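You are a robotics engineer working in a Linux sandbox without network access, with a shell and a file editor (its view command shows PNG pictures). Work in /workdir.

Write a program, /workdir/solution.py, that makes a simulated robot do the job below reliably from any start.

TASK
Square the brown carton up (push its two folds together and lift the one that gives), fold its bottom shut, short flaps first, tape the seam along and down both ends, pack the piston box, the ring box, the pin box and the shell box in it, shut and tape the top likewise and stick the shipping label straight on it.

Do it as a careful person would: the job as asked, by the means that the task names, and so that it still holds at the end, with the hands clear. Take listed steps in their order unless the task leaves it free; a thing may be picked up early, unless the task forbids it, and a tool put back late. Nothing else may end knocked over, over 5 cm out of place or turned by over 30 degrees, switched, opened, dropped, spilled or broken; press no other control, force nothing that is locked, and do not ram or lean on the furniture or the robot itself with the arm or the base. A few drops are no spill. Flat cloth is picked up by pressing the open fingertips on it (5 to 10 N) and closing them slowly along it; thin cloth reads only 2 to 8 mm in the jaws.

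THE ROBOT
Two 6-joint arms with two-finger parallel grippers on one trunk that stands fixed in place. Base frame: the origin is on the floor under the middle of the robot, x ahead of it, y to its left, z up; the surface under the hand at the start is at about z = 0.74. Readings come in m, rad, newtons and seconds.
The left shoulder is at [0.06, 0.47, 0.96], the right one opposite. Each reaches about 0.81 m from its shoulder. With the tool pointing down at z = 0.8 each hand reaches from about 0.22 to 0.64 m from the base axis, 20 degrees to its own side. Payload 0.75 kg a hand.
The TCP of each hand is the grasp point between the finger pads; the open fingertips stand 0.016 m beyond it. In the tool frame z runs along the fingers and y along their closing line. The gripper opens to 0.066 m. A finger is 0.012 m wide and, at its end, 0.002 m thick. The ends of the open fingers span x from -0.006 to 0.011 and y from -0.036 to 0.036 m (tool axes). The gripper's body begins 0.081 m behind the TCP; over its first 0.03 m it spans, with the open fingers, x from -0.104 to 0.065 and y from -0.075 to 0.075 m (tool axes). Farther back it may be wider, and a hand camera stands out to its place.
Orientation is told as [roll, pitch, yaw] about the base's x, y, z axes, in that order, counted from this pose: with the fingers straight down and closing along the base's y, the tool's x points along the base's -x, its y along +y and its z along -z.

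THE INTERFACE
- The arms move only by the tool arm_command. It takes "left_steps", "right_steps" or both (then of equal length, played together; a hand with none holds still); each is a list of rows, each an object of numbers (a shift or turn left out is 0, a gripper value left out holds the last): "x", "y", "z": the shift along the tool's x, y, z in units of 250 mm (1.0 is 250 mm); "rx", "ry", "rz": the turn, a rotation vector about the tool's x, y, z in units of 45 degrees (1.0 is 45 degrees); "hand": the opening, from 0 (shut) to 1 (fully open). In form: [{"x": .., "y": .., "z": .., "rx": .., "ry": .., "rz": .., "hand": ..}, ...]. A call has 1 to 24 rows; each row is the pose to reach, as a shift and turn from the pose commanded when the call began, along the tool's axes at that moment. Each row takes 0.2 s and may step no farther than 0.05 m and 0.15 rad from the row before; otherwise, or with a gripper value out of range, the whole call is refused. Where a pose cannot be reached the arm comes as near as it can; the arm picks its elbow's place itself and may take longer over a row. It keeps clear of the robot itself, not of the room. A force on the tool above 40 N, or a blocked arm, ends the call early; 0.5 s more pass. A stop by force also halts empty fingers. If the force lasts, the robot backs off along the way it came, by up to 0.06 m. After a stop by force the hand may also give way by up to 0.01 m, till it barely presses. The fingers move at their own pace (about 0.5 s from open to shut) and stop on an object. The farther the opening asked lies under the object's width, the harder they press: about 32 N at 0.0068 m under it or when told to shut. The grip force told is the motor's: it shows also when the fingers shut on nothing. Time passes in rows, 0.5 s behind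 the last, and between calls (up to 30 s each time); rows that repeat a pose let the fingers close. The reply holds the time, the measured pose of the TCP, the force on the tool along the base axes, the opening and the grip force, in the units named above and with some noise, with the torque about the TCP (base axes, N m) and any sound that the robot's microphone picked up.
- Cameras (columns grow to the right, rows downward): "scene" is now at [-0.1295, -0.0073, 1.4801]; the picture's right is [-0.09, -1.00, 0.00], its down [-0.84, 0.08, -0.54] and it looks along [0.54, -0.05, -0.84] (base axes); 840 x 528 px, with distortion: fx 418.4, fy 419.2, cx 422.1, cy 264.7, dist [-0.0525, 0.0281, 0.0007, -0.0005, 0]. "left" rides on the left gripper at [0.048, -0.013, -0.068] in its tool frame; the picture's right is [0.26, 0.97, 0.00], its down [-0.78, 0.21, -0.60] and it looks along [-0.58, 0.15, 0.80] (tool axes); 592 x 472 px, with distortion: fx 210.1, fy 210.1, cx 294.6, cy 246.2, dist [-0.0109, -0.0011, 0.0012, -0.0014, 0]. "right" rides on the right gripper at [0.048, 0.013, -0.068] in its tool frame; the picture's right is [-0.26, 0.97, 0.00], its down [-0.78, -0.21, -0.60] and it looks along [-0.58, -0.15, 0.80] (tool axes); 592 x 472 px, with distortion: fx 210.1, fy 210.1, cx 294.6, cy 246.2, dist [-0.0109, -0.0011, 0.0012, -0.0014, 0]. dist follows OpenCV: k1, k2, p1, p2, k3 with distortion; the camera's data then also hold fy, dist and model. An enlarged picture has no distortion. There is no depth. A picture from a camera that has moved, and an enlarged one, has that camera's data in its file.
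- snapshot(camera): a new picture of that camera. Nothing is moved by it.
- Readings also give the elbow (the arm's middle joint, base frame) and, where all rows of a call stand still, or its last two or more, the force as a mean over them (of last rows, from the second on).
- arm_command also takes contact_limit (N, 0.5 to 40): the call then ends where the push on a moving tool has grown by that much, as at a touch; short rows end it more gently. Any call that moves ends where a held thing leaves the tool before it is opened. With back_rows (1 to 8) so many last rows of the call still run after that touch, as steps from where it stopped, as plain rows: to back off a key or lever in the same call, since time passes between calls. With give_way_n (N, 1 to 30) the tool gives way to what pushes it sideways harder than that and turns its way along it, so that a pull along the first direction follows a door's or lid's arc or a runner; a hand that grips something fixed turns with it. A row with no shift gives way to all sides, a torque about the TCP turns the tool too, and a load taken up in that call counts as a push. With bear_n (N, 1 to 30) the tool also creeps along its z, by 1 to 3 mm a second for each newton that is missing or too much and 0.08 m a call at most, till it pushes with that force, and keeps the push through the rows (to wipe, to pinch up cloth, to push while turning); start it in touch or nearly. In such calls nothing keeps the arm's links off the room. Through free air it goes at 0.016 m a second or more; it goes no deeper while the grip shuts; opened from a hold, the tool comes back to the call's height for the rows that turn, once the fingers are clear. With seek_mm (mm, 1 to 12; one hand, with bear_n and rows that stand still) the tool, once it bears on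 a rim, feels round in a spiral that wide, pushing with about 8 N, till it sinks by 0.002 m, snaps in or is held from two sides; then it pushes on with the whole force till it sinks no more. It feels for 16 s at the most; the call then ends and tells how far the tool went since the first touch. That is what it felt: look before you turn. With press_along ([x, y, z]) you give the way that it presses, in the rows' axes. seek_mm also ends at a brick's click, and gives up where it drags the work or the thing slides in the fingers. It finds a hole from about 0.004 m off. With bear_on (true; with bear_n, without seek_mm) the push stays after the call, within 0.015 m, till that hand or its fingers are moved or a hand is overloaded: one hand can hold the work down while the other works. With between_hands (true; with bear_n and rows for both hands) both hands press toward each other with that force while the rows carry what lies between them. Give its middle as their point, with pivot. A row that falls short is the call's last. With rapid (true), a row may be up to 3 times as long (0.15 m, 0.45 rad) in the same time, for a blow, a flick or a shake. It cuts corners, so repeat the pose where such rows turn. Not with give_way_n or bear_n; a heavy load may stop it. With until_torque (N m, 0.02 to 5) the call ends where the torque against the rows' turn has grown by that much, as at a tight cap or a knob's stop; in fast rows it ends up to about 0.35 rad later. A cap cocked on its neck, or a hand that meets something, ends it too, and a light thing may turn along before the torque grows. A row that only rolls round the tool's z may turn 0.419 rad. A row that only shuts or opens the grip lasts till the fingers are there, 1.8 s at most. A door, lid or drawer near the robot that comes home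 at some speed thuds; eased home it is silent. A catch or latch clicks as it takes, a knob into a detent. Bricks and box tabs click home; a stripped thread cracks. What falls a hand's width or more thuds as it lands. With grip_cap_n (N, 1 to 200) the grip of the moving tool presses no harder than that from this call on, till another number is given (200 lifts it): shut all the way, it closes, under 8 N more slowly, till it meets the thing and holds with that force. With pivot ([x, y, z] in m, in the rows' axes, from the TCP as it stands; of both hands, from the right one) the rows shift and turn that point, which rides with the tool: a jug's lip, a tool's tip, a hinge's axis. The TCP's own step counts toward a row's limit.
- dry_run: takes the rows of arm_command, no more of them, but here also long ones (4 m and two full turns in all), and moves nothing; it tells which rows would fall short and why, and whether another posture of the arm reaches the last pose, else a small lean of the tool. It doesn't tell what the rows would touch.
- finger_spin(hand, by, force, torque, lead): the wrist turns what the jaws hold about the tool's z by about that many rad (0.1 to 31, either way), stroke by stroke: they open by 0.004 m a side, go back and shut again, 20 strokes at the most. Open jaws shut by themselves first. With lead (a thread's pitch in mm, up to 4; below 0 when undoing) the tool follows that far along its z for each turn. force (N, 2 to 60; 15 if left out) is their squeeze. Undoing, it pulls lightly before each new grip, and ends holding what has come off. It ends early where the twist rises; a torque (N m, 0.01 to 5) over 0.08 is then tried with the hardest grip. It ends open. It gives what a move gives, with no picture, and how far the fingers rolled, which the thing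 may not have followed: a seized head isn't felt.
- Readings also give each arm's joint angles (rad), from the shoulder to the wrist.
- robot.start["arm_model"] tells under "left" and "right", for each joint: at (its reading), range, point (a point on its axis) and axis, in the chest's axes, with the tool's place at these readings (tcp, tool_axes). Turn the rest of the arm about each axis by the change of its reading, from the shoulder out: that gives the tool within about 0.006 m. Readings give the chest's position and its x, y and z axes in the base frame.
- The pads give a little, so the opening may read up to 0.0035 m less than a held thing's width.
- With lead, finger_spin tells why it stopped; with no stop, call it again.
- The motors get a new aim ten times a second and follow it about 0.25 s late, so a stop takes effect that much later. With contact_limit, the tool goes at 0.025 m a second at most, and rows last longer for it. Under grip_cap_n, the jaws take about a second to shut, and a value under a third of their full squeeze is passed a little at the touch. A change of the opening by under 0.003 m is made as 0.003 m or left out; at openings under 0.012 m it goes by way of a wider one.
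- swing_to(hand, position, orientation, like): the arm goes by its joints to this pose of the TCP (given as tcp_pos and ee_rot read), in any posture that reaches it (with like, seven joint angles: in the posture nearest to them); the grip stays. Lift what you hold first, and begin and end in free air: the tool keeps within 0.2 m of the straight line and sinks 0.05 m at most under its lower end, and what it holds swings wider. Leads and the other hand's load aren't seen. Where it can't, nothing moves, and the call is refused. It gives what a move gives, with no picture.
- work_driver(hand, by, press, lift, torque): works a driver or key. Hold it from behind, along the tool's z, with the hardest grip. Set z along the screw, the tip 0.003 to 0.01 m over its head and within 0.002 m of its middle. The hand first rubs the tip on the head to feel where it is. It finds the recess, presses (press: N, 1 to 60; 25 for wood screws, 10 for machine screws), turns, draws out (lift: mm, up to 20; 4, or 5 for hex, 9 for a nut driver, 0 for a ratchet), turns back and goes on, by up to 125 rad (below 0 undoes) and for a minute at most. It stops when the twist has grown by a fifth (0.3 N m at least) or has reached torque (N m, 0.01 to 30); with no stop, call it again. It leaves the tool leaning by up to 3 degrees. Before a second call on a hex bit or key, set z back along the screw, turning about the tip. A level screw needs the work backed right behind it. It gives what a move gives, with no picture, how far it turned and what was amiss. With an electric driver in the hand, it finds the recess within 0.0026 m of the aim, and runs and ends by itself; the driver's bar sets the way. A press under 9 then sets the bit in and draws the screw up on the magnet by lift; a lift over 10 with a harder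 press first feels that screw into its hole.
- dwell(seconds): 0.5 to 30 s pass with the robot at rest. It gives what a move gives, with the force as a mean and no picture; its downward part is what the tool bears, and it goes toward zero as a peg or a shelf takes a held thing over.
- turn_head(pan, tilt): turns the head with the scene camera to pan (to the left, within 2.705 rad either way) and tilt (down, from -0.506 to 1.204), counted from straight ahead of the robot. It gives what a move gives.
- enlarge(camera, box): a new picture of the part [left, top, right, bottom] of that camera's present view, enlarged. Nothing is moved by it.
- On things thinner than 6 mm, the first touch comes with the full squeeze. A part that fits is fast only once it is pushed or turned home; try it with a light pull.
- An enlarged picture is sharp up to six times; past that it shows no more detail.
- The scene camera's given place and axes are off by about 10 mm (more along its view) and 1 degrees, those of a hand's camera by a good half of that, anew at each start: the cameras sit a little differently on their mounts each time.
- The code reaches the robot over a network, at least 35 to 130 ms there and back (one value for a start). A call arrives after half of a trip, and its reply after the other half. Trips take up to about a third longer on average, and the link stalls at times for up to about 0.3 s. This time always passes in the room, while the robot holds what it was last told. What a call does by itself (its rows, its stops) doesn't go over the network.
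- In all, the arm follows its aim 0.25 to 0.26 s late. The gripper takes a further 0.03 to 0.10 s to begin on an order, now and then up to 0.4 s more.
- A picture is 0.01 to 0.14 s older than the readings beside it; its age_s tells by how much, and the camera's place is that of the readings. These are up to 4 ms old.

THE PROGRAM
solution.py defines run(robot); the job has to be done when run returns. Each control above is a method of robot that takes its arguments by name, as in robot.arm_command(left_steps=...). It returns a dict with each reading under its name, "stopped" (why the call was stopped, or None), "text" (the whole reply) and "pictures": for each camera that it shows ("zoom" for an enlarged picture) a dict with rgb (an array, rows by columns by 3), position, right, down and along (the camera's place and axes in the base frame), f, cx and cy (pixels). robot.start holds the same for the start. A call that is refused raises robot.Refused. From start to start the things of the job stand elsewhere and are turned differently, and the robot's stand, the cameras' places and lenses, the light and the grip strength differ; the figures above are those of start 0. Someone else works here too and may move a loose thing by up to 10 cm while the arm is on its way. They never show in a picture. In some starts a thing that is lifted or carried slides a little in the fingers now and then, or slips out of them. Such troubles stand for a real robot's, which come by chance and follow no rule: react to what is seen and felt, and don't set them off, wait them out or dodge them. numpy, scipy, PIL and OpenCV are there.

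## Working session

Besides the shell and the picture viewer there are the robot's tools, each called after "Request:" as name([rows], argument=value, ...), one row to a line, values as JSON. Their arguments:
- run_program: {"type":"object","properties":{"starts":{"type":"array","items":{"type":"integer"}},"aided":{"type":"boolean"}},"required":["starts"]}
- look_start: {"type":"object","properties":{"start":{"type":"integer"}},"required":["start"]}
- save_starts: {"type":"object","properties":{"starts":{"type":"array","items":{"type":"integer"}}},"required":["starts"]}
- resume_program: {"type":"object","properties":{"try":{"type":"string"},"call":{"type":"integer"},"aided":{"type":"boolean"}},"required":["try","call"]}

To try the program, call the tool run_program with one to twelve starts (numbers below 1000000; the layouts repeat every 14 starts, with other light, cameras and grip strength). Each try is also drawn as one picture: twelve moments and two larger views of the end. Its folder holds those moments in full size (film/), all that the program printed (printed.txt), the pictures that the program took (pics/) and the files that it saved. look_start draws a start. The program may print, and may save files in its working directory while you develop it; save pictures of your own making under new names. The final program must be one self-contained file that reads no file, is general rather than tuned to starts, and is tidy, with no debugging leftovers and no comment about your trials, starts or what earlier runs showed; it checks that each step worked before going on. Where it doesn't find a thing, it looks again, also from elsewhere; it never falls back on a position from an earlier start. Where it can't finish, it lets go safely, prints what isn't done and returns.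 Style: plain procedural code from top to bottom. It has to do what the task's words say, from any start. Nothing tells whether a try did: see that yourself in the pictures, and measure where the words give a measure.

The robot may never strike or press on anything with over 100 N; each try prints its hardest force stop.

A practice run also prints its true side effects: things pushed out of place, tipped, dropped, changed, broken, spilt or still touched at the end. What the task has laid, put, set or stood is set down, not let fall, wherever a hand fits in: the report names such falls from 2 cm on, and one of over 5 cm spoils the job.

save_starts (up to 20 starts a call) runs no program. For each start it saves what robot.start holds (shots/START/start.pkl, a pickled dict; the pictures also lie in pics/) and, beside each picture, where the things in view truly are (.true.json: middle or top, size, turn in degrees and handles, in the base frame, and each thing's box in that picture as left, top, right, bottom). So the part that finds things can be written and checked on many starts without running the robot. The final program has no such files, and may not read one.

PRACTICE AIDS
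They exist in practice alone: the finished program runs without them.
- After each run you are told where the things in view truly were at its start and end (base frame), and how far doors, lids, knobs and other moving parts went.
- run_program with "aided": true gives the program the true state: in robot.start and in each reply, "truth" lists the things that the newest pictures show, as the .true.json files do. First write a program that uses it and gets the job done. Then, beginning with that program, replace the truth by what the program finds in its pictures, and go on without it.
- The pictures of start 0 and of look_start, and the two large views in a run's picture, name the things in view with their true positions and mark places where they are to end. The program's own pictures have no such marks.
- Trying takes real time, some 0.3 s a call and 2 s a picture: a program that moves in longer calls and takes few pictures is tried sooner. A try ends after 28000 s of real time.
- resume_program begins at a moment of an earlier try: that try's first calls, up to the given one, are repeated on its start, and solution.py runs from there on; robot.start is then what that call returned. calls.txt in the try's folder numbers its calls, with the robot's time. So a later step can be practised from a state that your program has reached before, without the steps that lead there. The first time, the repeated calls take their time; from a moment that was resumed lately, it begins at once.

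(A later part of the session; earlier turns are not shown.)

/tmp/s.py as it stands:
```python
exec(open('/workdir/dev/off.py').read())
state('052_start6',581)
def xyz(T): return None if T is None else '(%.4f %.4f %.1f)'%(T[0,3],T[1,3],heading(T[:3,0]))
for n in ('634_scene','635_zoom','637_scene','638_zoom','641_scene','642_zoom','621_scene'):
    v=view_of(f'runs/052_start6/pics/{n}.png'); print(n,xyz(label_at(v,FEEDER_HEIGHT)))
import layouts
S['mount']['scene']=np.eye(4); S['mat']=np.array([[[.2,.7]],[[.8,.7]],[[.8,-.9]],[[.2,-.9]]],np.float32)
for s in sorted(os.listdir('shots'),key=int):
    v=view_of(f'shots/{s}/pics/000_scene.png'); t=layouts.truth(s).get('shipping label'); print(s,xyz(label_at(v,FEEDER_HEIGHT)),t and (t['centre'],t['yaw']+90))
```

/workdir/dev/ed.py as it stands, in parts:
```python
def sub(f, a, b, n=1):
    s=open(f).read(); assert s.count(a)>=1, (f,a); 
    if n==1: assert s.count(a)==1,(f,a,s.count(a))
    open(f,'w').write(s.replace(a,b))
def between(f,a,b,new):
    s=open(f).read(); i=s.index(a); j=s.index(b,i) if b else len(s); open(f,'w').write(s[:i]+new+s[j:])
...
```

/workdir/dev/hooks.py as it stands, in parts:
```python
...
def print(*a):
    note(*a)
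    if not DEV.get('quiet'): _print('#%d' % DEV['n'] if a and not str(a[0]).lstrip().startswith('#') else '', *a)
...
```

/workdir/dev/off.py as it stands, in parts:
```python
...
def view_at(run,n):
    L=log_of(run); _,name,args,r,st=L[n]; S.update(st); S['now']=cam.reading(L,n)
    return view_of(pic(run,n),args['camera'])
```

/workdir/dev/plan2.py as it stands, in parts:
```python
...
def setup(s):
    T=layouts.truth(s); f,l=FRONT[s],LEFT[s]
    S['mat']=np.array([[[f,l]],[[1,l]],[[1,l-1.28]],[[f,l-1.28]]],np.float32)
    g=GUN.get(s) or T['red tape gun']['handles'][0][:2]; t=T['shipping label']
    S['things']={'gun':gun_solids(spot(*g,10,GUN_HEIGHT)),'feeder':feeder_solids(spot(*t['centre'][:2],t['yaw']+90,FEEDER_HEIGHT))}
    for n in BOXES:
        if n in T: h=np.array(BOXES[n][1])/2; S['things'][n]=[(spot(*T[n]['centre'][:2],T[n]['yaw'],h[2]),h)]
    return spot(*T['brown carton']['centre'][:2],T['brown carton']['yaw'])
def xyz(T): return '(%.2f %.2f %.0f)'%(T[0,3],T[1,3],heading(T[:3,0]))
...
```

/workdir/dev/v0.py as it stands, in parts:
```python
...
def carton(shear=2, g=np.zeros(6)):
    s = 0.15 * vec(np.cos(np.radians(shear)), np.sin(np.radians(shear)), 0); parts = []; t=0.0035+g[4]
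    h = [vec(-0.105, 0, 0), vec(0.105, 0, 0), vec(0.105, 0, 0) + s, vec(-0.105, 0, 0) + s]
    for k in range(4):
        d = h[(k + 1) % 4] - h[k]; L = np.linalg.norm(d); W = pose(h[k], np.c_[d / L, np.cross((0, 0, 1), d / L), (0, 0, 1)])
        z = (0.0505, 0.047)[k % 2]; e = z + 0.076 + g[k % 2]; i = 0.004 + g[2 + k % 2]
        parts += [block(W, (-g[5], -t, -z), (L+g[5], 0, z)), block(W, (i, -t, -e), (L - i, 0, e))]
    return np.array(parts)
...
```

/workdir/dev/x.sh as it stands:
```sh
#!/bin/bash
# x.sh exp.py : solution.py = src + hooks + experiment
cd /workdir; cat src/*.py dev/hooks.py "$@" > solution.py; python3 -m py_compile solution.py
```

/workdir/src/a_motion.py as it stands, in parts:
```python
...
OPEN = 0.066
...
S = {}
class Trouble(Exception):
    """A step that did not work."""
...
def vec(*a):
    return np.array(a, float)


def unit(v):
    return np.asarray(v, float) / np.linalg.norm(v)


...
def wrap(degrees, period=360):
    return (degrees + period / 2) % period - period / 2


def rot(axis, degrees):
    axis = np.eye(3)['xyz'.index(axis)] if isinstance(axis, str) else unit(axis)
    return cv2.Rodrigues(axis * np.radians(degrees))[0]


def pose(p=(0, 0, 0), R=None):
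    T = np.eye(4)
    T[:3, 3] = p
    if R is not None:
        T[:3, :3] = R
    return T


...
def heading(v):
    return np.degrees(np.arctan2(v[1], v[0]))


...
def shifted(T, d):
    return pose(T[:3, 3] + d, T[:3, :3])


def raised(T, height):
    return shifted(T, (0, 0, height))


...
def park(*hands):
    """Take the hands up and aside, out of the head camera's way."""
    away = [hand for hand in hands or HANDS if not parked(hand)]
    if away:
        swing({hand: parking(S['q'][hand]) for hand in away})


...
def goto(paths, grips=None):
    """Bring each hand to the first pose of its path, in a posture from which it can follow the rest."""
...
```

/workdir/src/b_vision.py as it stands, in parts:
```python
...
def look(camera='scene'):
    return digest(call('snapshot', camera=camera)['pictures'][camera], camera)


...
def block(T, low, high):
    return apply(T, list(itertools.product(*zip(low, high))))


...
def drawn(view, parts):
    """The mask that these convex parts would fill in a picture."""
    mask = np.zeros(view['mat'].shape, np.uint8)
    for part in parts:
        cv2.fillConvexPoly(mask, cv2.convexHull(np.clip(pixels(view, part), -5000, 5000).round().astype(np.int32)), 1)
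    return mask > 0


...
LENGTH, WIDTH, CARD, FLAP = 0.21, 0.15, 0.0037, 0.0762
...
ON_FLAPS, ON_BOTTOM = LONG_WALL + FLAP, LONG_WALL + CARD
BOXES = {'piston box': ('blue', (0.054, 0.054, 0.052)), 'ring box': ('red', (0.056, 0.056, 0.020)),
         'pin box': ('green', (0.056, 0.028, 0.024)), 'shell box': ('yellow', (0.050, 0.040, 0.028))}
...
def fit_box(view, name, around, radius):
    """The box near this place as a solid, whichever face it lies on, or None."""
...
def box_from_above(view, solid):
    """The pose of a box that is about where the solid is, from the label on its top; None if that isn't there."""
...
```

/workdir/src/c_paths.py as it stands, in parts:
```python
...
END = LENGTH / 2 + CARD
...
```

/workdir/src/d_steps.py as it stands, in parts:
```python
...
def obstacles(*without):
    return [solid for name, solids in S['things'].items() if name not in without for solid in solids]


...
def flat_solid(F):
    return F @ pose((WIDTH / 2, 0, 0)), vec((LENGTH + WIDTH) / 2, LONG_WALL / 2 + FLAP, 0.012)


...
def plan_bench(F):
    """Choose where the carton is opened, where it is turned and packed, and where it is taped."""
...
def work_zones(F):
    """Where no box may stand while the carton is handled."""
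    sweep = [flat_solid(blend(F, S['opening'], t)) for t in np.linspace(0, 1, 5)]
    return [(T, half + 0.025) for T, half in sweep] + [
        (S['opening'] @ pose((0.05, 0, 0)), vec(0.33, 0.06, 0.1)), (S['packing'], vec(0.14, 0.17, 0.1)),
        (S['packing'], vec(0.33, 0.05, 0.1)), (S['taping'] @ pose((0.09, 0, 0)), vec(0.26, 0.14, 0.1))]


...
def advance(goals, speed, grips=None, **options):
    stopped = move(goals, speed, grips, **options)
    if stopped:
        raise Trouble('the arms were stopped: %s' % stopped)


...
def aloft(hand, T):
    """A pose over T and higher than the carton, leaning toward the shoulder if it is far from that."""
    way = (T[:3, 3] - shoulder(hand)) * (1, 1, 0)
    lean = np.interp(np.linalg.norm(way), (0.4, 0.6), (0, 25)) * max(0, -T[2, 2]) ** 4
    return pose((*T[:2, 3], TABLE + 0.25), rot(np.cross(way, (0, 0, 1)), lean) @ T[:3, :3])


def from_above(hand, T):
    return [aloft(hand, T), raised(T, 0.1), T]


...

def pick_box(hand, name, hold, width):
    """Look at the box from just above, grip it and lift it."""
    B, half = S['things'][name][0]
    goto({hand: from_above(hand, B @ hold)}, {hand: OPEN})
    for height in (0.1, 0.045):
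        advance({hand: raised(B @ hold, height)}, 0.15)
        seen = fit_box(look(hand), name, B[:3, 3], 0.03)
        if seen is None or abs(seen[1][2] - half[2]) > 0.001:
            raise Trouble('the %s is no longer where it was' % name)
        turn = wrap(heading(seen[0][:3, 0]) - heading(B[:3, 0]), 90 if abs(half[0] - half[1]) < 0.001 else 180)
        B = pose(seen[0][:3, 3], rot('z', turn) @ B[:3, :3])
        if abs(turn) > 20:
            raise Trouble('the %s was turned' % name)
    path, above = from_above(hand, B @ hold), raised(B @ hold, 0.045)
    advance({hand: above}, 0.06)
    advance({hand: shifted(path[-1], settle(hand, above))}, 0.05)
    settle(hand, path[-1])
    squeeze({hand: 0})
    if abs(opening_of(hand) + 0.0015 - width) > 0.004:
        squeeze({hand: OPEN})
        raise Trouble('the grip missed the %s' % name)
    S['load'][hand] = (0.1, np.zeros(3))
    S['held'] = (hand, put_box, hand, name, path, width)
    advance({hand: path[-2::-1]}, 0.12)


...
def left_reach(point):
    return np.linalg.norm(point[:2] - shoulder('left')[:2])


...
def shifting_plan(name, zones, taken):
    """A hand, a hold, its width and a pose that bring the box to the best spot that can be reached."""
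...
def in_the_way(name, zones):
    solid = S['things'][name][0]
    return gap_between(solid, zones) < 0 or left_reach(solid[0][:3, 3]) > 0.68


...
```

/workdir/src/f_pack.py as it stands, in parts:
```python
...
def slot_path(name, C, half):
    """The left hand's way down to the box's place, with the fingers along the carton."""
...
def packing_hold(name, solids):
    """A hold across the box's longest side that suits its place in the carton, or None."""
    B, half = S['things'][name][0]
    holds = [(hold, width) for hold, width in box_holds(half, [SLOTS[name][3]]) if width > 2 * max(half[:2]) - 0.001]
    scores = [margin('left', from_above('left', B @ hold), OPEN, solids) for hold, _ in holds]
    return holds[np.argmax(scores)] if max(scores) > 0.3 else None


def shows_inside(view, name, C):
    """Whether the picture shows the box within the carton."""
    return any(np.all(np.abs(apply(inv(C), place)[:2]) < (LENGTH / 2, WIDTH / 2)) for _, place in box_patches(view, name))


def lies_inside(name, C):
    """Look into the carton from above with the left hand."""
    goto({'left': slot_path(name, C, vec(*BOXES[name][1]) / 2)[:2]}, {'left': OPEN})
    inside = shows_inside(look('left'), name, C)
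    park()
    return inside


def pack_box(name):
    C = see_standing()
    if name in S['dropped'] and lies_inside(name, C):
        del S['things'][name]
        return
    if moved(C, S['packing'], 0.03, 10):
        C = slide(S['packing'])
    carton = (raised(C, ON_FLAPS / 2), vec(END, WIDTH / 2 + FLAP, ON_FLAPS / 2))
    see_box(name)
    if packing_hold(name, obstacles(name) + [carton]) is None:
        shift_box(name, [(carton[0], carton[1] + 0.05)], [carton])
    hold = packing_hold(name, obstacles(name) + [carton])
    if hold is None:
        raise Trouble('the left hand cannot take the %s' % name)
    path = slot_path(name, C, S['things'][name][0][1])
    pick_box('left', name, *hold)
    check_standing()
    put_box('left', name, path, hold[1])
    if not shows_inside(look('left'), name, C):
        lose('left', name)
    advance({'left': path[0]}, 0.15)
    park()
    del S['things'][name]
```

```bash
cd /workdir && cat > /tmp/e.py <<'E'
exec(open('/workdir/dev/ed.py').read())
sub(D,'''def from_above(hand, T):
    return [aloft(hand, T), raised(T, 0.1), T]
''','''def backed(T, distance):
    """The pose drawn back along the fingers and a little upward."""
    return shifted(T, distance * unit(vec(0, 0, 0.3) - T[:3, 2]))


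def from_above(hand, T):
    return [aloft(hand, backed(T, 0.1)), backed(T, 0.1), T]
''')
between(D,"def pick_box(","    advance({hand: above}, 0.06)",'''def sighted(hand, name, B, half):
    """The pose of the box that was at B, as the hand's camera sees it now."""
    view = look(hand)
    seen = box_from_above(view, (B, half))
    if seen is None:
        seen, size = fit_box(view, name, B[:3, 3], 0.03) or (None, None)
        if seen is None or abs(size[2] - half[2]) > 0.001:
            raise Trouble('the %s is no longer where it was' % name)
    turn = wrap(heading(seen[:3, 0]) - heading(B[:3, 0]), 90 if abs(half[0] - half[1]) < 0.001 else 180)
    if abs(turn) > 20 or np.linalg.norm(seen[:3, 3] - B[:3, 3]) > 0.03:
        raise Trouble('the %s was moved' % name)
    return pose(seen[:3, 3], rot('z', turn) @ B[:3, :3])


def pick_box(hand, name, hold, width):
    """Look at the box from just above, grip it and lift it."""
    B, half = S['things'][name][0]
    goto({hand: from_above(hand, B @ hold)}, {hand: OPEN})
    for distance in (0.1, 0.045):
        advance({hand: backed(B @ hold, distance)}, 0.15)
        B = sighted(hand, name, B, half)
    path, above = from_above(hand, B @ hold), backed(B @ hold, 0.045)
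''')
between(F,"def shows_inside(","def pack_box(",'''def shows_inside(view, name, C):
    """Whether the picture shows the box's colour within the carton."""
    floor, mouth = (drawn(view, [block(raised(C, z), (-0.095, -0.068, 0), (0.095, 0.068, 0.001))]) for z in (0.03, ON_BOTTOM))
    return (view[BOXES[name][0]] & floor & mouth).sum() > 30


def lies_inside(name, C):
    """Look into the carton from above with the left hand."""
    path = slot_path('pin box', C, vec(*BOXES['pin box'][1]) / 2)[:2]
    goto({'left': path}, {'left': OPEN})
    advance({'left': path[1]}, 0.1)
    inside = shows_inside(look('left'), name, C)
    advance({'left': path[0]}, 0.15)
    park()
    return inside


''')
E
python3 /tmp/e.py; cat dev/ed.py; sed -n '/^def sighted/,/^def put_box/p' src/d_steps.py | tail -22; cat > dev/plan3.py <<'E'
exec(open('/workdir/dev/plan2.py').read().split("if __name__")[0])
for s in map(int,sys.argv[1:]):
    F=setup(s); t0=time.time()
    try:
        plan_bench(F); print(s,'tape',xyz(S['taping']),'open',xyz(S['opening']),'%.0fs'%(time.time()-t0),end=' ')
        zones=work_zones(F)
        for k in range(9):
            names=[n for n in BOXES if n in S['things'] and in_the_way(n,zones)]
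            if not names: break
            name=min(names, key=lambda name: left_reach(S['things'][name][0][0][:3, 3]))
            hand,hold,w,T=shifting_plan(name,zones,[flat_solid(F)]); S['things'][name]=[(T,S['things'][name][0][1])]
            print('| %s %s t%.0f (%.2f %.2f)'%(name[:4],hand[0],np.degrees(np.arccos(-hold[2,2])),*T[:2,3]),end=' ')
        Cc=S['packing']; carton = (raised(Cc, ON_FLAPS / 2), vec(END, WIDTH / 2 + FLAP, ON_FLAPS / 2))
        print('nohold',[n for n in BOXES if n in S['things'] and packing_hold(n,obstacles(n)+[carton]) is None],'%.0fs'%(time.time()-t0),flush=True)
    except Trouble as e: print(s,'TROUBLE',e)
E
(python3 dev/plan3.py 0 1 2 3 4 5 6 > /tmp/a.txt & python3 dev/plan3.py 7 8 9 10 11 12 13 > /tmp/b.txt; wait); cat /tmp/a.txt /tmp/b.txt
```

```text
def sub(f, a, b, n=1):
    s=open(f).read(); assert s.count(a)>=1, (f,a); 
    if n==1: assert s.count(a)==1,(f,a,s.count(a))
    open(f,'w').write(s.replace(a,b))
def between(f,a,b,new):
    s=open(f).read(); i=s.index(a); j=s.index(b,i) if b else len(s); open(f,'w').write(s[:i]+new+s[j:])
A,B,C,D,E,F,G,R=['/workdir/src/%s.py'%n for n in 'a_motion b_vision c_paths d_steps e_tape f_pack g_label h_run'.split()]

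def pick_box(hand, name, hold, width):
    """Look at the box from just above, grip it and lift it."""
    B, half = S['things'][name][0]
    goto({hand: from_above(hand, B @ hold)}, {hand: OPEN})
    for distance in (0.1, 0.045):
        advance({hand: backed(B @ hold, distance)}, 0.15)
        B = sighted(hand, name, B, half)
    path, above = from_above(hand, B @ hold), backed(B @ hold, 0.045)
    advance({hand: above}, 0.06)
    advance({hand: shifted(path[-1], settle(hand, above))}, 0.05)
    settle(hand, path[-1])
    squeeze({hand: 0})
    if abs(opening_of(hand) + 0.0015 - width) > 0.004:
        squeeze({hand: OPEN})
        raise Trouble('the grip missed the %s' % name)
    S['load'][hand] = (0.1, np.zeros(3))
    S['held'] = (hand, put_box, hand, name, path, width)
    advance({hand: path[-2::-1]}, 0.12)


def put_box(hand, name, path, width):
0 tape (0.40 -0.15 -49) open (0.42 0.02 -90) 7s | pin  l t0 (0.37 0.40) | shel l t0 (0.45 0.42) | pist l t0 (0.51 0.36) nohold [] 7s
1 tape (0.35 -0.18 -52) open (0.41 0.06 -90) 2s | pin  l t0 (0.37 0.40) | ring l t0 (0.47 0.40) | shel l t0 (0.35 0.48) | pist r t57 (0.33 0.14) | pist l t0 (0.27 0.38) nohold [] 4s
2 tape (0.40 -0.15 -49) open (0.42 0.02 -90) 8s | shel l t0 (0.37 0.40) | ring l t0 (0.47 0.38) | pist l t15 (0.53 0.30) nohold ['pin box'] 9s
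3 tape (0.37 -0.15 -46) open (0.38 0.02 -90) 0s | pin  l t0 (0.27 0.32) | pist l t0 (0.49 0.32) | shel l t0 (0.27 0.22) | ring r t45 (0.37 0.16) | ring l t0 (0.49 0.22) nohold [] 2s
4 tape (0.37 -0.15 -46) open (0.41 0.02 -90) 0s | pin  l t0 (0.37 0.40) | shel l t0 (0.47 0.38) nohold ['ring box'] 1s
5 tape (0.35 -0.17 -49) open (0.38 0.02 -90) 2s | pin  l t0 (0.37 0.40) | shel l t0 (0.47 0.38) | ring l t0 (0.49 0.28) | pist l t0 (0.55 0.42) nohold [] 3s
6 tape (0.35 -0.17 -52) open (0.41 0.06 -90) 1s | ring l t0 (0.37 0.40) | shel l t0 (0.47 0.40) nohold ['pin box'] 1s
7 tape (0.37 -0.15 -46) open (0.41 0.06 -90) 0s | pin  l t0 (0.37 0.40) | pist l t0 (0.47 0.40) | shel l t0 (0.35 0.48) nohold [] 1s
8 tape (0.34 -0.18 -55) open (0.41 0.02 -90) 6s | shel l t0 (0.37 0.40) | ring l t0 (0.47 0.38) | pin  l t0 (0.29 0.44) | pist r t45 (0.31 0.20) | pist l t0 (0.27 0.34) nohold [] 7s
9 tape (0.35 -0.15 -49) open (0.41 0.10 -90) 24s | pin  l t0 (0.37 0.44) | shel l t0 (0.47 0.44) | pist l t30 (0.51 0.36) nohold [] 24s
10 tape (0.37 -0.15 -46) open (0.38 0.02 -90) 0s | pist l t0 (0.37 0.40) nohold ['shell box'] 0s
11 tape (0.37 -0.15 -49) open (0.38 0.10 -90) 11s | ring l t0 (0.47 0.44) nohold ['piston box'] 11s
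12 tape (0.35 -0.12 -43) open (0.41 0.14 -90) 14s | pin  l t0 (0.29 0.42) | ring l t0 (0.37 0.48) | pist l t45 (0.51 0.38) nohold [] 14s
13 tape (0.35 -0.15 -49) open (0.41 0.10 -90) 14s | shel l t0 (0.37 0.44) | ring l t0 (0.29 0.38) nohold ['pin box'] 14s
```

```bash
cd /workdir
dev/x.sh dev/e0.py
```

```text
(no output)
```

Request:
run_program(starts=[15,22,9,10,11,12,13,17], aided=true)

```text
start 15: the program ran to its end; ended at 1101 s after 666 calls; force stops 0; side effects: none; picture: runs/058_start15/film.png
truly, at the start (base frame, m): brown carton middle [0.426, -0.011, 0.742], turned -74.0 degrees; piston box middle [0.615, -0.059, 0.766], turned -16.0 degrees; brown carton inside top [0.383, -0.023, 0.818], turned -74.0 degrees; ring box middle [0.446, 0.21, 0.75], turned -98.0 degrees; pin box middle [0.313, 0.311, 0.752], turned -36.0 degrees; shell box middle [0.534, 0.199, 0.754], turned 159.0 degrees; shipping label middle [0.625, -0.335, 0.815], turned -85.0 degrees; brown carton back bottom flap middle [0.381, -0.179, 0.751], turned to 0.0 degrees (shut 90.0, open 0.0); brown carton back wall middle [0.467, -0.155, 0.751], turned to 178.0 degrees (shut 90.0, open 0.0); brown carton front bottom flap middle [0.341, -0.035, 0.742], turned to 0.0 degrees (shut 90.0, open 0.0); brown carton left bottom flap middle [0.336, -0.005, 0.748], turned to 0.0 degrees (shut 90.0, open 0.0); brown carton back top flap middle [0.552, -0.131, 0.751], turned to 0.0 degrees (shut 90.0, open 0.0); brown carton left wall middle [0.418, 0.018, 0.748], turned to 2.0 degrees (shut 90.0, open 0.0); brown carton front top flap middle [0.512, 0.013, 0.742], turned to 0.0 degrees (shut 90.0, open 0.0); brown carton left top flap middle [0.5, 0.041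, 0.748], turned to 0.0 degrees (shut 90.0, open 0.0); red tape gun middle [0.429, -0.436, 0.769], turned 10.0 degrees
truly, at the end (base frame, m): brown carton middle [0.459, 0.018, 0.792], turned -91.0 degrees; brown carton inside top [0.382, 0.019, 0.748], turned -91.0 degrees; shipping label middle [0.41, 0.015, 0.845], turned -2.0 degrees
truly, parts that move: brown carton back bottom flap turns from 90 (shut) to 0 (open) degrees: 0 at the start, 0 to 90.7 on the way, 90 at the end; brown carton back wall turns from 90 (shut) to 0 (open) degrees: 178 at the start, 45 to 178 on the way, 91.2 at the end; brown carton front bottom flap turns from 90 (shut) to 0 (open) degrees: 0 at the start, 0 to 90.8 on the way, 90.1 at the end; brown carton left bottom flap turns from 90 (shut) to 0 (open) degrees: 0 at the start, 0 to 162.7 on the way, 89.7 at the end; brown carton back top flap turns from 90 (shut) to 0 (open) degrees: 0 at the start, -125 to 90.6 on the way, 90.2 at the end; brown carton left wall turns from 90 (shut) to 0 (open) degrees: 2 at the start, 2 to 135 on the way, 88.8 at the end; brown carton front top flap turns from 90 (shut) to 0 (open) degrees: 0 at the start, -113.6 to 90.6 on the way, 90.5 at the end; brown carton left top flap turns from 90 (shut) to 0 (open) degrees: 0 at the start, 0 to 164 on the way, 94.9 at the end
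   #271 fold_short_flaps STOPPED: stopped in row 2 (left hand): the held thing left the tool; the commanded pose is now the 
#492 pack box: the grip missed the shell box
   #529 fold_short_flaps STOPPED: stopped in row 1 (left hand): the held thing left the tool; the commanded pose is now the 
#666 The carton is packed, taped and labelled.

start 22: the program ran to its end; ended at 493 s after 343 calls; force stops 0; side effects: none; picture: runs/058_start22/film.png
truly, at the start (base frame, m): brown carton middle [0.416, -0.106, 0.742], turned -83.0 degrees; piston box middle [0.634, -0.082, 0.766], turned 2.0 degrees; brown carton inside top [0.372, -0.111, 0.818], turned -83.0 degrees; ring box middle [0.333, 0.078, 0.75], turned -26.0 degrees; pin box middle [0.419, 0.105, 0.752], turned -49.0 degrees; shell box middle [0.456, 0.272, 0.754], turned 23.0 degrees; shipping label middle [0.611, -0.372, 0.815], turned -108.0 degrees; brown carton left bottom flap middle [0.328, -0.087, 0.748], turned to 0.0 degrees (shut 90.0, open 0.0); brown carton front bottom flap middle [0.328, -0.117, 0.742], turned to 0.0 degrees (shut 90.0, open 0.0); brown carton back bottom flap middle [0.346, -0.266, 0.751], turned to 0.0 degrees (shut 90.0, open 0.0); brown carton left wall middle [0.412, -0.076, 0.748], turned to 2.0 degrees (shut 90.0, open 0.0); brown carton back wall middle [0.435, -0.255, 0.751], turned to 178.0 degrees (shut 90.0, open 0.0); brown carton left top flap middle [0.496, -0.065, 0.748], turned to 0.0 degrees (shut 90.0, open 0.0); brown carton front top flap middle [0.504, -0.095, 0.742], turned to 0.0 degrees (shut 90.0, open 0.0); brown carton back top flap middle [0.523, -0.243, 0.751], turned to 0.0 degrees (shut 90.0, open 0.0)
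truly, at the end (base frame, m): brown carton middle [0.416, -0.106, 0.742], turned -83.0 degrees; piston box middle [0.634, -0.082, 0.766], turned 2.0 degrees; brown carton inside top [0.372, -0.111, 0.818], turned -83.0 degrees; ring box middle [0.474, 0.381, 0.75], turned -146.0 degrees; pin box middle [0.514, 0.283, 0.752], turned -157.0 degrees; shell box middle [0.373, 0.404, 0.754], turned -147.0 degrees; shipping label middle [0.611, -0.372, 0.815], turned -108.0 degrees
truly, parts that move: brown carton left bottom flap turns from 90 (shut) to 0 (open) degrees: 0 at the start, 0 to 0 on the way, 0 at the end; brown carton front bottom flap turns from 90 (shut) to 0 (open) degrees: 0 at the start, 0 to 0 on the way, 0 at the end; brown carton back bottom flap turns from 90 (shut) to 0 (open) degrees: 0 at the start, 0 to 0 on the way, 0 at the end; brown carton left wall turns from 90 (shut) to 0 (open) degrees: 2 at the start, 2 to 2 on the way, 2 at the end; brown carton back wall turns from 90 (shut) to 0 (open) degrees: 178 at the start, 178 to 178 on the way, 178 at the end; brown carton left top flap turns from 90 (shut) to 0 (open) degrees: 0 at the start, 0 to 0 on the way, 0 at the end; brown carton front top flap turns from 90 (shut) to 0 (open) degrees: 0 at the start, 0 to 0 on the way, 0 at the end; brown carton back top flap turns from 90 (shut) to 0 (open) degrees: 0 at the start, 0 to 0 on the way, 0 at the end
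#164 shift box: the piston box is no longer where it was
#173 shift box: the piston box is no longer where it was
#182 shift box: the piston box is no longer where it was
#191 shift box: the piston box is no longer where it was
#191 clear bench: shift box failed four times
#214 shift box: the piston box is no longer where it was
#223 shift box: the piston box is no longer where it was
#232 shift box: the piston box is no longer where it was
#241 shift box: the piston box is no longer where it was
#241 clear bench: shift box failed four times
#264 shift box: the piston box is no longer where it was
#273 shift box: the piston box is no longer where it was
#282 shift box: the piston box is no longer where it was
#291 shift box: the piston box is no longer where it was
#291 clear bench: shift box failed four times
#314 shift box: the piston box is no longer where it was
#323 shift box: the piston box is no longer where it was
#332 shift box: the piston box is no longer where it was
#341 shift box: the piston box is no longer where it was
#341 clear bench: shift box failed four times
#341 Not done: make room, square the carton up, stand it on its top, shut and tape the bottom, put the tape gun down, turn the carton over, open its top, pack the piston box, pack the ring box, pack the pin box, pack the shell box, shut and tape the top, put the tape gun back, stick the label on, check the label.

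start 9: the program ran to its end; ended at 785 s after 475 calls; force stops 0; side effects: none; picture: runs/058_start9/film.png
truly, at the start (base frame, m): brown carton middle [0.449, 0.121, 0.742], turned -97.0 degrees; piston box middle [0.631, 0.143, 0.766], turned -26.0 degrees; brown carton inside top [0.405, 0.127, 0.818], turned -97.0 degrees; ring box middle [0.291, 0.351, 0.75], turned -172.0 degrees; pin box middle [0.399, 0.382, 0.752], turned -68.0 degrees; shell box middle [0.415, 0.283, 0.754], turned 156.0 degrees; shipping label middle [0.717, -0.242, 0.815], turned -63.0 degrees; brown carton back bottom flap middle [0.342, -0.017, 0.751], turned to 0.0 degrees (shut 90.0, open 0.0); brown carton back wall middle [0.43, -0.028, 0.751], turned to 178.0 degrees (shut 90.0, open 0.0); brown carton front bottom flap middle [0.361, 0.132, 0.742], turned to 0.0 degrees (shut 90.0, open 0.0); brown carton back top flap middle [0.518, -0.039, 0.751], turned to 0.0 degrees (shut 90.0, open 0.0); brown carton left bottom flap middle [0.369, 0.162, 0.748], turned to 0.0 degrees (shut 90.0, open 0.0); brown carton left wall middle [0.453, 0.151, 0.748], turned to 2.0 degrees (shut 90.0, open 0.0); brown carton front top flap middle [0.537, 0.11, 0.742], turned to 0.0 degrees (shut 90.0, open 0.0); brown carton left top flap middle [0.537, 0.14, 0.748], turned to 0.0 degrees (shut 90.0, open 0.0); red tape gun middle [0.429, -0.386, 0.769], turned 10.0 degrees
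truly, at the end (base frame, m): piston box middle [0.631, 0.143, 0.766], turned -26.0 degrees; brown carton inside top [0.405, 0.127, 0.818], turned -97.0 degrees; ring box middle [0.291, 0.351, 0.75], turned -172.0 degrees; pin box middle [0.366, 0.44, 0.752], turned -140.0 degrees; shell box middle [0.467, 0.442, 0.754], turned 42.0 degrees; shipping label middle [0.717, -0.242, 0.815], turned -63.0 degrees
truly, parts that move: brown carton back bottom flap turns from 90 (shut) to 0 (open) degrees: 0 at the start, 0 to 0 on the way, 0 at the end; brown carton back wall turns from 90 (shut) to 0 (open) degrees: 178 at the start, 178 to 178 on the way, 178 at the end; brown carton front bottom flap turns from 90 (shut) to 0 (open) degrees: 0 at the start, 0 to 0 on the way, 0 at the end; brown carton back top flap turns from 90 (shut) to 0 (open) degrees: 0 at the start, 0 to 0 on the way, 0 at the end; brown carton left bottom flap turns from 90 (shut) to 0 (open) degrees: 0 at the start, 0 to 0 on the way, 0 at the end; brown carton left wall turns from 90 (shut) to 0 (open) degrees: 2 at the start, 2 to 2 on the way, 2 at the end; brown carton front top flap turns from 90 (shut) to 0 (open) degrees: 0 at the start, 0 to 0 on the way, 0 at the end; brown carton left top flap turns from 90 (shut) to 0 (open) degrees: 0 at the start, 0 to 0 on the way, 0 at the end
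#164 shift box: the piston box is no longer where it was
#180 shift box: the piston box is no longer where it was
#196 shift box: the piston box is no longer where it was
#212 shift box: the piston box is no longer where it was
#212 clear bench: shift box failed four times
#251 shift box: the piston box is no longer where it was
#267 shift box: the piston box is no longer where it was
#283 shift box: the piston box is no longer where it was
#299 shift box: the piston box is no longer where it was
#299 clear bench: shift box failed four times
#338 shift box: the piston box is no longer where it was
#354 shift box: the piston box is no longer where it was
#370 shift box: the piston box is no longer where it was
#386 shift box: the piston box is no longer where it was
#386 clear bench: shift box failed four times
#425 shift box: the piston box is no longer where it was
#441 shift box: the piston box is no longer where it was
#457 shift box: the piston box is no longer where it was
#473 shift box: the piston box is no longer where it was
#473 clear bench: shift box failed four times
#473 Not done: make room, square the carton up, stand it on its top, shut and tape the bottom, put the tape gun down, turn the carton over, open its top, pack the piston box, pack the ring box, pack the pin box, pack the shell box, shut and tape the top, put the tape gun back, stick the label on, check the label.

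start 10: the program ran to its end; ended at 931 s after 585 calls; force stops 0; side effects: none; picture: runs/058_start10/film.png
truly, at the start (base frame, m): brown carton middle [0.404, 0.024, 0.742], turned -71.0 degrees; piston box middle [0.428, 0.199, 0.766], turned -157.0 degrees; brown carton inside top [0.362, 0.01, 0.818], turned -71.0 degrees; ring box middle [0.588, 0.195, 0.75], turned -155.0 degrees; pin box middle [0.469, 0.354, 0.752], turned 131.0 degrees; shell box middle [0.579, 0.112, 0.754], turned 94.0 degrees; shipping label middle [0.639, -0.248, 0.815], turned -109.0 degrees; brown carton left bottom flap middle [0.314, 0.025, 0.748], turned to 0.0 degrees (shut 90.0, open 0.0); brown carton front bottom flap middle [0.32, -0.005, 0.742], turned to 0.0 degrees (shut 90.0, open 0.0); brown carton back bottom flap middle [0.369, -0.146, 0.751], turned to 0.0 degrees (shut 90.0, open 0.0); brown carton left wall middle [0.395, 0.053, 0.748], turned to 2.0 degrees (shut 90.0, open 0.0); brown carton left top flap middle [0.475, 0.081, 0.748], turned to 0.0 degrees (shut 90.0, open 0.0); brown carton back wall middle [0.453, -0.117, 0.751], turned to 178.0 degrees (shut 90.0, open 0.0); brown carton front top flap middle [0.488, 0.053, 0.742], turned to 0.0 degrees (shut 90.0, open 0.0); brown carton back top flap middle [0.537, -0.088, 0.751], turned to 0.0 degrees (shut 90.0, open 0.0)
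truly, at the end (base frame, m): brown carton middle [0.424, -0.086, 0.792], turned -49.0 degrees; piston box middle [0.335, -0.167, 0.769], turned -139.0 degrees; ring box middle [0.42, -0.144, 0.757], turned -49.0 degrees; pin box middle [0.354, -0.113, 0.759], turned 131.0 degrees; shell box middle [0.386, -0.091, 0.76], turned -49.0 degrees; shipping label middle [0.639, -0.248, 0.815], turned -109.0 degrees; brown carton back top flap middle [0.33, -0.174, 0.872], turned to 40.6 degrees (shut 90.0, open 0.0); brown carton right top flap middle [0.413, -0.191, 0.835], turned to 95.9 degrees (shut 90.0, open 0.0); brown carton front top flap middle [0.405, -0.103, 0.872], turned to 41.8 degrees (shut 90.0, open 0.0); brown carton back wall middle [0.311, -0.19, 0.792], turned to 91.5 degrees (shut 90.0, open 0.0); brown carton left top flap middle [0.323, -0.086, 0.837], turned to 93.6 degrees (shut 90.0, open 0.0); brown carton right wall middle [0.438, -0.219, 0.792], turned to 88.5 degrees (shut 90.0, open 0.0)
truly, parts that move: brown carton left bottom flap turns from 90 (shut) to 0 (open) degrees: 0 at the start, 0 to 164.8 on the way, 89.7 at the end; brown carton front bottom flap turns from 90 (shut) to 0 (open) degrees: 0 at the start, 0 to 90.8 on the way, 90.1 at the end; brown carton back bottom flap turns from 90 (shut) to 0 (open) degrees: 0 at the start, 0 to 90.6 on the way, 90 at the end; brown carton left wall turns from 90 (shut) to 0 (open) degrees: 2 at the start, 2 to 135 on the way, 88.5 at the end; brown carton left top flap turns from 90 (shut) to 0 (open) degrees: 0 at the start, 0 to 162.4 on the way, 93.6 at the end; brown carton back wall turns from 90 (shut) to 0 (open) degrees: 178 at the start, 45 to 178 on the way, 91.5 at the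 end; brown carton front top flap turns from 90 (shut) to 0 (open) degrees: 0 at the start, -119.1 to 90.5 on the way, 41.8 at the end; brown carton back top flap turns from 90 (shut) to 0 (open) degrees: 0 at the start, -124.8 to 90.7 on the way, 40.6 at the end
#124 shift box: the grip missed the shell box
   #205 fold_short_flaps STOPPED: stopped in row 3 (left hand): the held thing left the tool; the commanded pose is now the 
   #460 fold_short_flaps STOPPED: stopped in row 2 (right hand): the held thing left the tool; the commanded pose is now the
#495 shut and tape: the right arm cannot reach
#531 shut and tape: the right arm cannot reach
#567 shut and tape: the right arm cannot reach
#583 shut and tape: the carton was moved
#583 Not done: shut and tape the top, put the tape gun back, stick the label on, check the label.

start 11: the program ran to its end; ended at 554 s after 368 calls; force stops 0; side effects: none; picture: runs/058_start11/film.png
truly, at the start (base frame, m): brown carton middle [0.443, 0.142, 0.742], turned -83.0 degrees; piston box middle [0.636, 0.3, 0.766], turned 138.0 degrees; brown carton inside top [0.399, 0.137, 0.818], turned -83.0 degrees; ring box middle [0.442, 0.37, 0.75], turned -173.0 degrees; pin box middle [0.528, 0.357, 0.752], turned -30.0 degrees; shell box middle [0.387, 0.474, 0.754], turned -123.0 degrees; shipping label middle [0.686, -0.21, 0.815], turned -91.0 degrees; brown carton back bottom flap middle [0.374, -0.018, 0.751], turned to 0.0 degrees (shut 90.0, open 0.0); brown carton front bottom flap middle [0.355, 0.131, 0.742], turned to 0.0 degrees (shut 90.0, open 0.0); brown carton left bottom flap middle [0.355, 0.161, 0.748], turned to 0.0 degrees (shut 90.0, open 0.0); brown carton back wall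 middle [0.462, -0.007, 0.751], turned to 178.0 degrees (shut 90.0, open 0.0); brown carton left wall middle [0.44, 0.172, 0.748], turned to 2.0 degrees (shut 90.0, open 0.0); brown carton back top flap middle [0.55, 0.004, 0.751], turned to 0.0 degrees (shut 90.0, open 0.0); brown carton front top flap middle [0.531, 0.153, 0.742], turned to 0.0 degrees (shut 90.0, open 0.0); brown carton left top flap middle [0.524, 0.182, 0.748], turned to 0.0 degrees (shut 90.0, open 0.0); red tape gun middle [0.479, -0.336, 0.769], turned 10.0 degrees
truly, at the end (base frame, m): brown carton middle [0.36, -0.04, 0.866], turned -82.0 degrees; piston box middle [0.636, 0.3, 0.766], turned 138.0 degrees; ring box middle [0.47, 0.439, 0.75], turned 41.0 degrees; pin box middle [0.528, 0.357, 0.752], turned -30.0 degrees; shell box middle [0.387, 0.474, 0.754], turned -123.0 degrees; shipping label middle [0.686, -0.21, 0.815], turned -91.0 degrees; brown carton right bottom flap middle [0.448, -0.1, 0.911], turned to 93.3 degrees (shut 90.0, open 0.0); brown carton right wall middle [0.452, -0.138, 0.866], turned to 87.4 degrees (shut 90.0, open 0.0); brown carton front bottom flap middle [0.391, -0.036, 0.94], turned to 53.3 degrees (shut 90.0, open 0.0); red tape gun middle [0.479, -0.336, 0.769], turned 10.0 degrees
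truly, parts that move: brown carton back bottom flap turns from 90 (shut) to 0 (open) degrees: 0 at the start, 0 to 90.4 on the way, 49.8 at the end; brown carton front bottom flap turns from 90 (shut) to 0 (open) degrees: 0 at the start, 0 to 90.6 on the way, 53.3 at the end; brown carton left bottom flap turns from 90 (shut) to 0 (open) degrees: 0 at the start, 0 to 166.3 on the way, 96.2 at the end; brown carton back wall turns from 90 (shut) to 0 (open) degrees: 178 at the start, 45 to 178 on the way, 92.6 at the end; brown carton left wall turns from 90 (shut) to 0 (open) degrees: 2 at the start, 2 to 135 on the way, 87.4 at the end; brown carton back top flap turns from 90 (shut) to 0 (open) degrees: 0 at the start, -3 to 1.6 on the way, 1.6 at the end; brown carton front top flap turns from 90 (shut) to 0 (open) degrees: 0 at the start, -1.4 to 4.6 on the way, -1 at the end; brown carton left top flap turns from 90 (shut) to 0 (open) degrees: 0 at the start, 0 to 0 on the way, -0 at the end
#221 shut and tape: the tape gun is not in sight
#270 shut and tape: the tape gun is not in sight
#319 shut and tape: the tape gun is not in sight
#368 shut and tape: the tape gun is not in sight
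#368 Not done: shut and tape the bottom, put the tape gun down, turn the carton over, open its top, pack the piston box, pack the ring box, pack the pin box, pack the shell box, shut and tape the top, put the tape gun back, stick the label on, check the label.

start 12: the program ran to its end; ended at 1203 s after 684 calls; force stops 0; side effects: none; picture: runs/058_start12/film.png
truly, at the start (base frame, m): brown carton middle [0.461, 0.123, 0.742], turned -72.0 degrees; piston box middle [0.646, 0.112, 0.766], turned -57.0 degrees; brown carton inside top [0.419, 0.109, 0.818], turned -72.0 degrees; ring box middle [0.496, 0.386, 0.75], turned -52.0 degrees; pin box middle [0.382, 0.285, 0.752], turned -120.0 degrees; shell box middle [0.294, 0.326, 0.754], turned -17.0 degrees; shipping label middle [0.672, -0.2, 0.815], turned -76.0 degrees; brown carton left wall middle [0.452, 0.152, 0.748], turned to 2.0 degrees (shut 90.0, open 0.0); brown carton left bottom flap middle [0.371, 0.126, 0.748], turned to 0.0 degrees (shut 90.0, open 0.0); brown carton left top flap middle [0.533, 0.178, 0.748], turned to 0.0 degrees (shut 90.0, open 0.0); brown carton front bottom flap middle [0.377, 0.096, 0.742], turned to 0.0 degrees (shut 90.0, open 0.0); brown carton front top flap middle [0.546, 0.15, 0.742], turned to 0.0 degrees (shut 90.0, open 0.0); brown carton back bottom flap middle [0.422, -0.047, 0.751], turned to 0.0 degrees (shut 90.0, open 0.0); brown carton back wall middle [0.507, -0.02, 0.751], turned to 178.0 degrees (shut 90.0, open 0.0); brown carton back top flap middle [0.592, 0.007, 0.751], turned to 0.0 degrees (shut 90.0, open 0.0)
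truly, at the end (base frame, m): brown carton middle [0.454, 0.023, 0.792], turned -91.0 degrees; brown carton inside top [0.377, 0.025, 0.748], turned -91.0 degrees; shipping label middle [0.628, -0.209, 0.811], turned -75.0 degrees
truly, parts that move: brown carton left wall turns from 90 (shut) to 0 (open) degrees: 2 at the start, 2 to 135 on the way, 87.4 at the end; brown carton left bottom flap turns from 90 (shut) to 0 (open) degrees: 0 at the start, 0 to 163.6 on the way, 89.7 at the end; brown carton left top flap turns from 90 (shut) to 0 (open) degrees: 0 at the start, 0 to 165.6 on the way, 97 at the end; brown carton front bottom flap turns from 90 (shut) to 0 (open) degrees: 0 at the start, 0 to 90.5 on the way, 90.1 at the end; brown carton front top flap turns from 90 (shut) to 0 (open) degrees: 0 at the start, -105.7 to 90.5 on the way, 90.5 at the end; brown carton back bottom flap turns from 90 (shut) to 0 (open) degrees: 0 at the start, 0 to 90.4 on the way, 90 at the end; brown carton back wall turns from 90 (shut) to 0 (open) degrees: 178 at the start, 45 to 178 on the way, 92.6 at the end; brown carton back top flap turns from 90 (shut) to 0 (open) degrees: 0 at the start, -127.6 to 90.5 on the way, 90.2 at the end
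   #216 fold_short_flaps STOPPED: stopped in row 1 (right hand): the held thing left the tool; the commanded pose is now the
#533 shut and tape: the tape does not run all along the seam and down both ends
   #628 take_label STOPPED: stopped in row 8 (right hand): the held thing left the tool; the commanded pose is now the
#628 lay label: the arms were stopped: stopped in row 8 (right hand): the held thing left the tool; the commanded pose is now the measured one
#640 lay label: the label is not in the hand
#661 lay label: the label is not in the hand
#682 lay label: the label is not in the hand
#682 Not done: stick the label on, check the label.

start 13: the program ran to its end; ended at 500 s after 313 calls; force stops 0; side effects: none; picture: runs/058_start13/film.png
truly, at the start (base frame, m): brown carton middle [0.415, 0.085, 0.742], turned -90.0 degrees; piston box middle [0.524, 0.394, 0.766], turned -169.0 degrees; brown carton inside top [0.37, 0.085, 0.818], turned -90.0 degrees; ring box middle [0.353, 0.263, 0.75], turned -166.0 degrees; pin box middle [0.599, 0.16, 0.752], turned 53.0 degrees; shell box middle [0.348, 0.37, 0.754], turned -74.0 degrees; shipping label middle [0.615, -0.26, 0.815], turned -90.0 degrees; brown carton back bottom flap middle [0.326, -0.065, 0.751], turned to 0.0 degrees (shut 90.0, open 0.0); brown carton back wall middle [0.415, -0.065, 0.751], turned to 178.0 degrees (shut 90.0, open 0.0); brown carton back top flap middle [0.504, -0.065, 0.751], turned to 0.0 degrees (shut 90.0, open 0.0); brown carton front bottom flap middle [0.326, 0.085, 0.742], turned to 0.0 degrees (shut 90.0, open 0.0); brown carton left bottom flap middle [0.33, 0.115, 0.748], turned to 0.0 degrees (shut 90.0, open 0.0); brown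 carton left wall middle [0.415, 0.115, 0.748], turned to 2.0 degrees (shut 90.0, open 0.0); brown carton front top flap middle [0.504, 0.085, 0.742], turned to 0.0 degrees (shut 90.0, open 0.0); brown carton left top flap middle [0.5, 0.115, 0.748], turned to 0.0 degrees (shut 90.0, open 0.0); red tape gun middle [0.429, -0.386, 0.769], turned 10.0 degrees
truly, at the end (base frame, m): brown carton middle [0.299, -0.187, 0.866], turned -46.0 degrees; piston box middle [0.524, 0.394, 0.766], turned -169.0 degrees; brown carton inside top [0.353, -0.133, 0.911], turned -46.0 degrees; ring box middle [0.288, 0.379, 0.75], turned 24.0 degrees; pin box middle [0.599, 0.16, 0.752], turned 53.0 degrees; shell box middle [0.372, 0.441, 0.754], turned 39.0 degrees; shipping label middle [0.615, -0.26, 0.815], turned -90.0 degrees; brown carton right bottom flap middle [0.404, -0.183, 0.91], turned to 95.2 degrees (shut 90.0, open 0.0); brown carton front bottom flap middle [0.32, -0.166, 0.94], turned to 53.5 degrees (shut 90.0, open 0.0); brown carton back bottom flap middle [0.39, -0.104, 0.94], turned to 53.1 degrees (shut 90.0, open 0.0); brown carton right wall middle [0.43, -0.211, 0.866], turned to 88.1 degrees (shut 90.0, open 0.0)
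truly, parts that move: brown carton back bottom flap turns from 90 (shut) to 0 (open) degrees: 0 at the start, 0 to 90.6 on the way, 53.1 at the end; brown carton back wall turns from 90 (shut) to 0 (open) degrees: 178 at the start, 45 to 178 on the way, 91.9 at the end; brown carton back top flap turns from 90 (shut) to 0 (open) degrees: 0 at the start, -4.3 to 1.3 on the way, 1.3 at the end; brown carton front bottom flap turns from 90 (shut) to 0 (open) degrees: 0 at the start, 0 to 90.8 on the way, 53.5 at the end; brown carton left bottom flap turns from 90 (shut) to 0 (open) degrees: 0 at the start, 0 to 164.2 on the way, 94.7 at the end; brown carton left wall turns from 90 (shut) to 0 (open) degrees: 2 at the start, 2 to 135 on the way, 88.1 at the end; brown carton front top flap turns from 90 (shut) to 0 (open) degrees: 0 at the start, -0.2 to 5.6 on the way, 1.5 at the end; brown carton left top flap turns from 90 (shut) to 0 (open) degrees: 0 at the start, 0 to 0 on the way, -0 at the end
   #181 fold_short_flaps STOPPED: stopped in row 2 (left hand): the held thing left the tool; the commanded pose is now the 
#216 shut and tape: the right arm cannot reach
#251 shut and tape: the right arm cannot reach
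#276 shut and tape: the right arm cannot reach
#311 shut and tape: the right arm cannot reach
#311 Not done: shut and tape the bottom, put the tape gun down, turn the carton over, open its top, pack the piston box, pack the ring box, pack the pin box, pack the shell box, shut and tape the top, put the tape gun back, stick the label on, check the label.

start 17: the program ran to its end; ended at 956 s after 594 calls; force stops 0; side effects: none; picture: runs/058_start17/film.png
truly, at the start (base frame, m): brown carton middle [0.331, -0.148, 0.742], turned -105.0 degrees; piston box middle [0.435, 0.153, 0.766], turned 135.0 degrees; brown carton inside top [0.288, -0.136, 0.818], turned -105.0 degrees; ring box middle [0.57, -0.169, 0.75], turned 78.0 degrees; pin box middle [0.333, 0.093, 0.752], turned 121.0 degrees; shell box middle [0.428, 0.054, 0.754], turned 77.0 degrees; shipping label middle [0.586, -0.512, 0.815], turned -116.0 degrees; brown carton back top flap middle [0.379, -0.315, 0.751], turned to 0.0 degrees (shut 90.0, open 0.0); brown carton back wall middle [0.293, -0.293, 0.751], turned to 178.0 degrees (shut 90.0, open 0.0); brown carton front top flap middle [0.417, -0.171, 0.742], turned to 0.0 degrees (shut 90.0, open 0.0); brown carton left top flap middle [0.421, -0.141, 0.748], turned to 0.0 degrees (shut 90.0, open 0.0); brown carton left wall middle [0.339, -0.119, 0.748], turned to 2.0 degrees (shut 90.0, open 0.0); brown carton back bottom flap middle [0.207, -0.27, 0.751], turned to 0.0 degrees (shut 90.0, open 0.0); brown carton left bottom flap middle [0.257, -0.097, 0.748], turned to 0.0 degrees (shut 90.0, open 0.0); brown carton front bottom flap middle [0.246, -0.125, 0.742], turned to 0.0 degrees (shut 90.0, open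 0.0); label feeder middle [0.609, -0.523, 0.777], turned -116.0 degrees
truly, at the end (base frame, m): brown carton middle [0.422, -0.086, 0.792], turned -49.0 degrees; piston box middle [0.335, -0.166, 0.769], turned 130.0 degrees; ring box middle [0.418, -0.146, 0.757], turned -138.0 degrees; pin box middle [0.353, -0.113, 0.759], turned -50.0 degrees; shell box middle [0.387, -0.09, 0.76], turned 130.0 degrees; shipping label middle [0.586, -0.512, 0.815], turned -116.0 degrees; brown carton back top flap middle [0.327, -0.173, 0.872], turned to 39.6 degrees (shut 90.0, open 0.0); brown carton right top flap middle [0.409, -0.19, 0.836], turned to 94.8 degrees (shut 90.0, open 0.0); brown carton front top flap middle [0.402, -0.103, 0.87], turned to 44.1 degrees (shut 90.0, open 0.0); brown carton back wall middle [0.308, -0.189, 0.792], turned to 91.7 degrees (shut 90.0, open 0.0); brown carton left top flap middle [0.321, -0.085, 0.835], turned to 95.5 degrees (shut 90.0, open 0.0); brown carton right wall middle [0.435, -0.219, 0.792], turned to 88.3 degrees (shut 90.0, open 0.0)
truly, parts that move: brown carton back top flap turns from 90 (shut) to 0 (open) degrees: 0 at the start, -126.5 to 90.6 on the way, 39.6 at the end; brown carton back wall turns from 90 (shut) to 0 (open) degrees: 178 at the start, 45 to 178 on the way, 91.7 at the end; brown carton front top flap turns from 90 (shut) to 0 (open) degrees: 0 at the start, -109.8 to 90.5 on the way, 44.1 at the end; brown carton left top flap turns from 90 (shut) to 0 (open) degrees: 0 at the start, 0 to 165.6 on the way, 95.5 at the end; brown carton left wall turns from 90 (shut) to 0 (open) degrees: 2 at the start, 2 to 135 on the way, 88.3 at the end; brown carton back bottom flap turns from 90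 (shut) to 0 (open) degrees: 0 at the start, 0 to 90.6 on the way, 90 at the end; brown carton left bottom flap turns from 90 (shut) to 0 (open) degrees: 0 at the start, 0 to 165.7 on the way, 89.9 at the end; brown carton front bottom flap turns from 90 (shut) to 0 (open) degrees: 0 at the start, 0 to 90.8 on the way, 90.2 at the end
   #260 fold_short_flaps STOPPED: stopped in row 1 (left hand): the held thing left the tool; the commanded pose is now the 
   #508 fold_short_flaps STOPPED: stopped in row 1 (right hand): the held thing left the tool; the commanded pose is now the
#546 shut and tape: the tape gun is no longer where it was
#562 shut and tape: the carton was moved
#577 shut and tape: the carton was moved
#592 shut and tape: the carton was moved
#592 Not done: shut and tape the top, put the tape gun back, stick the label on, check the label.
```

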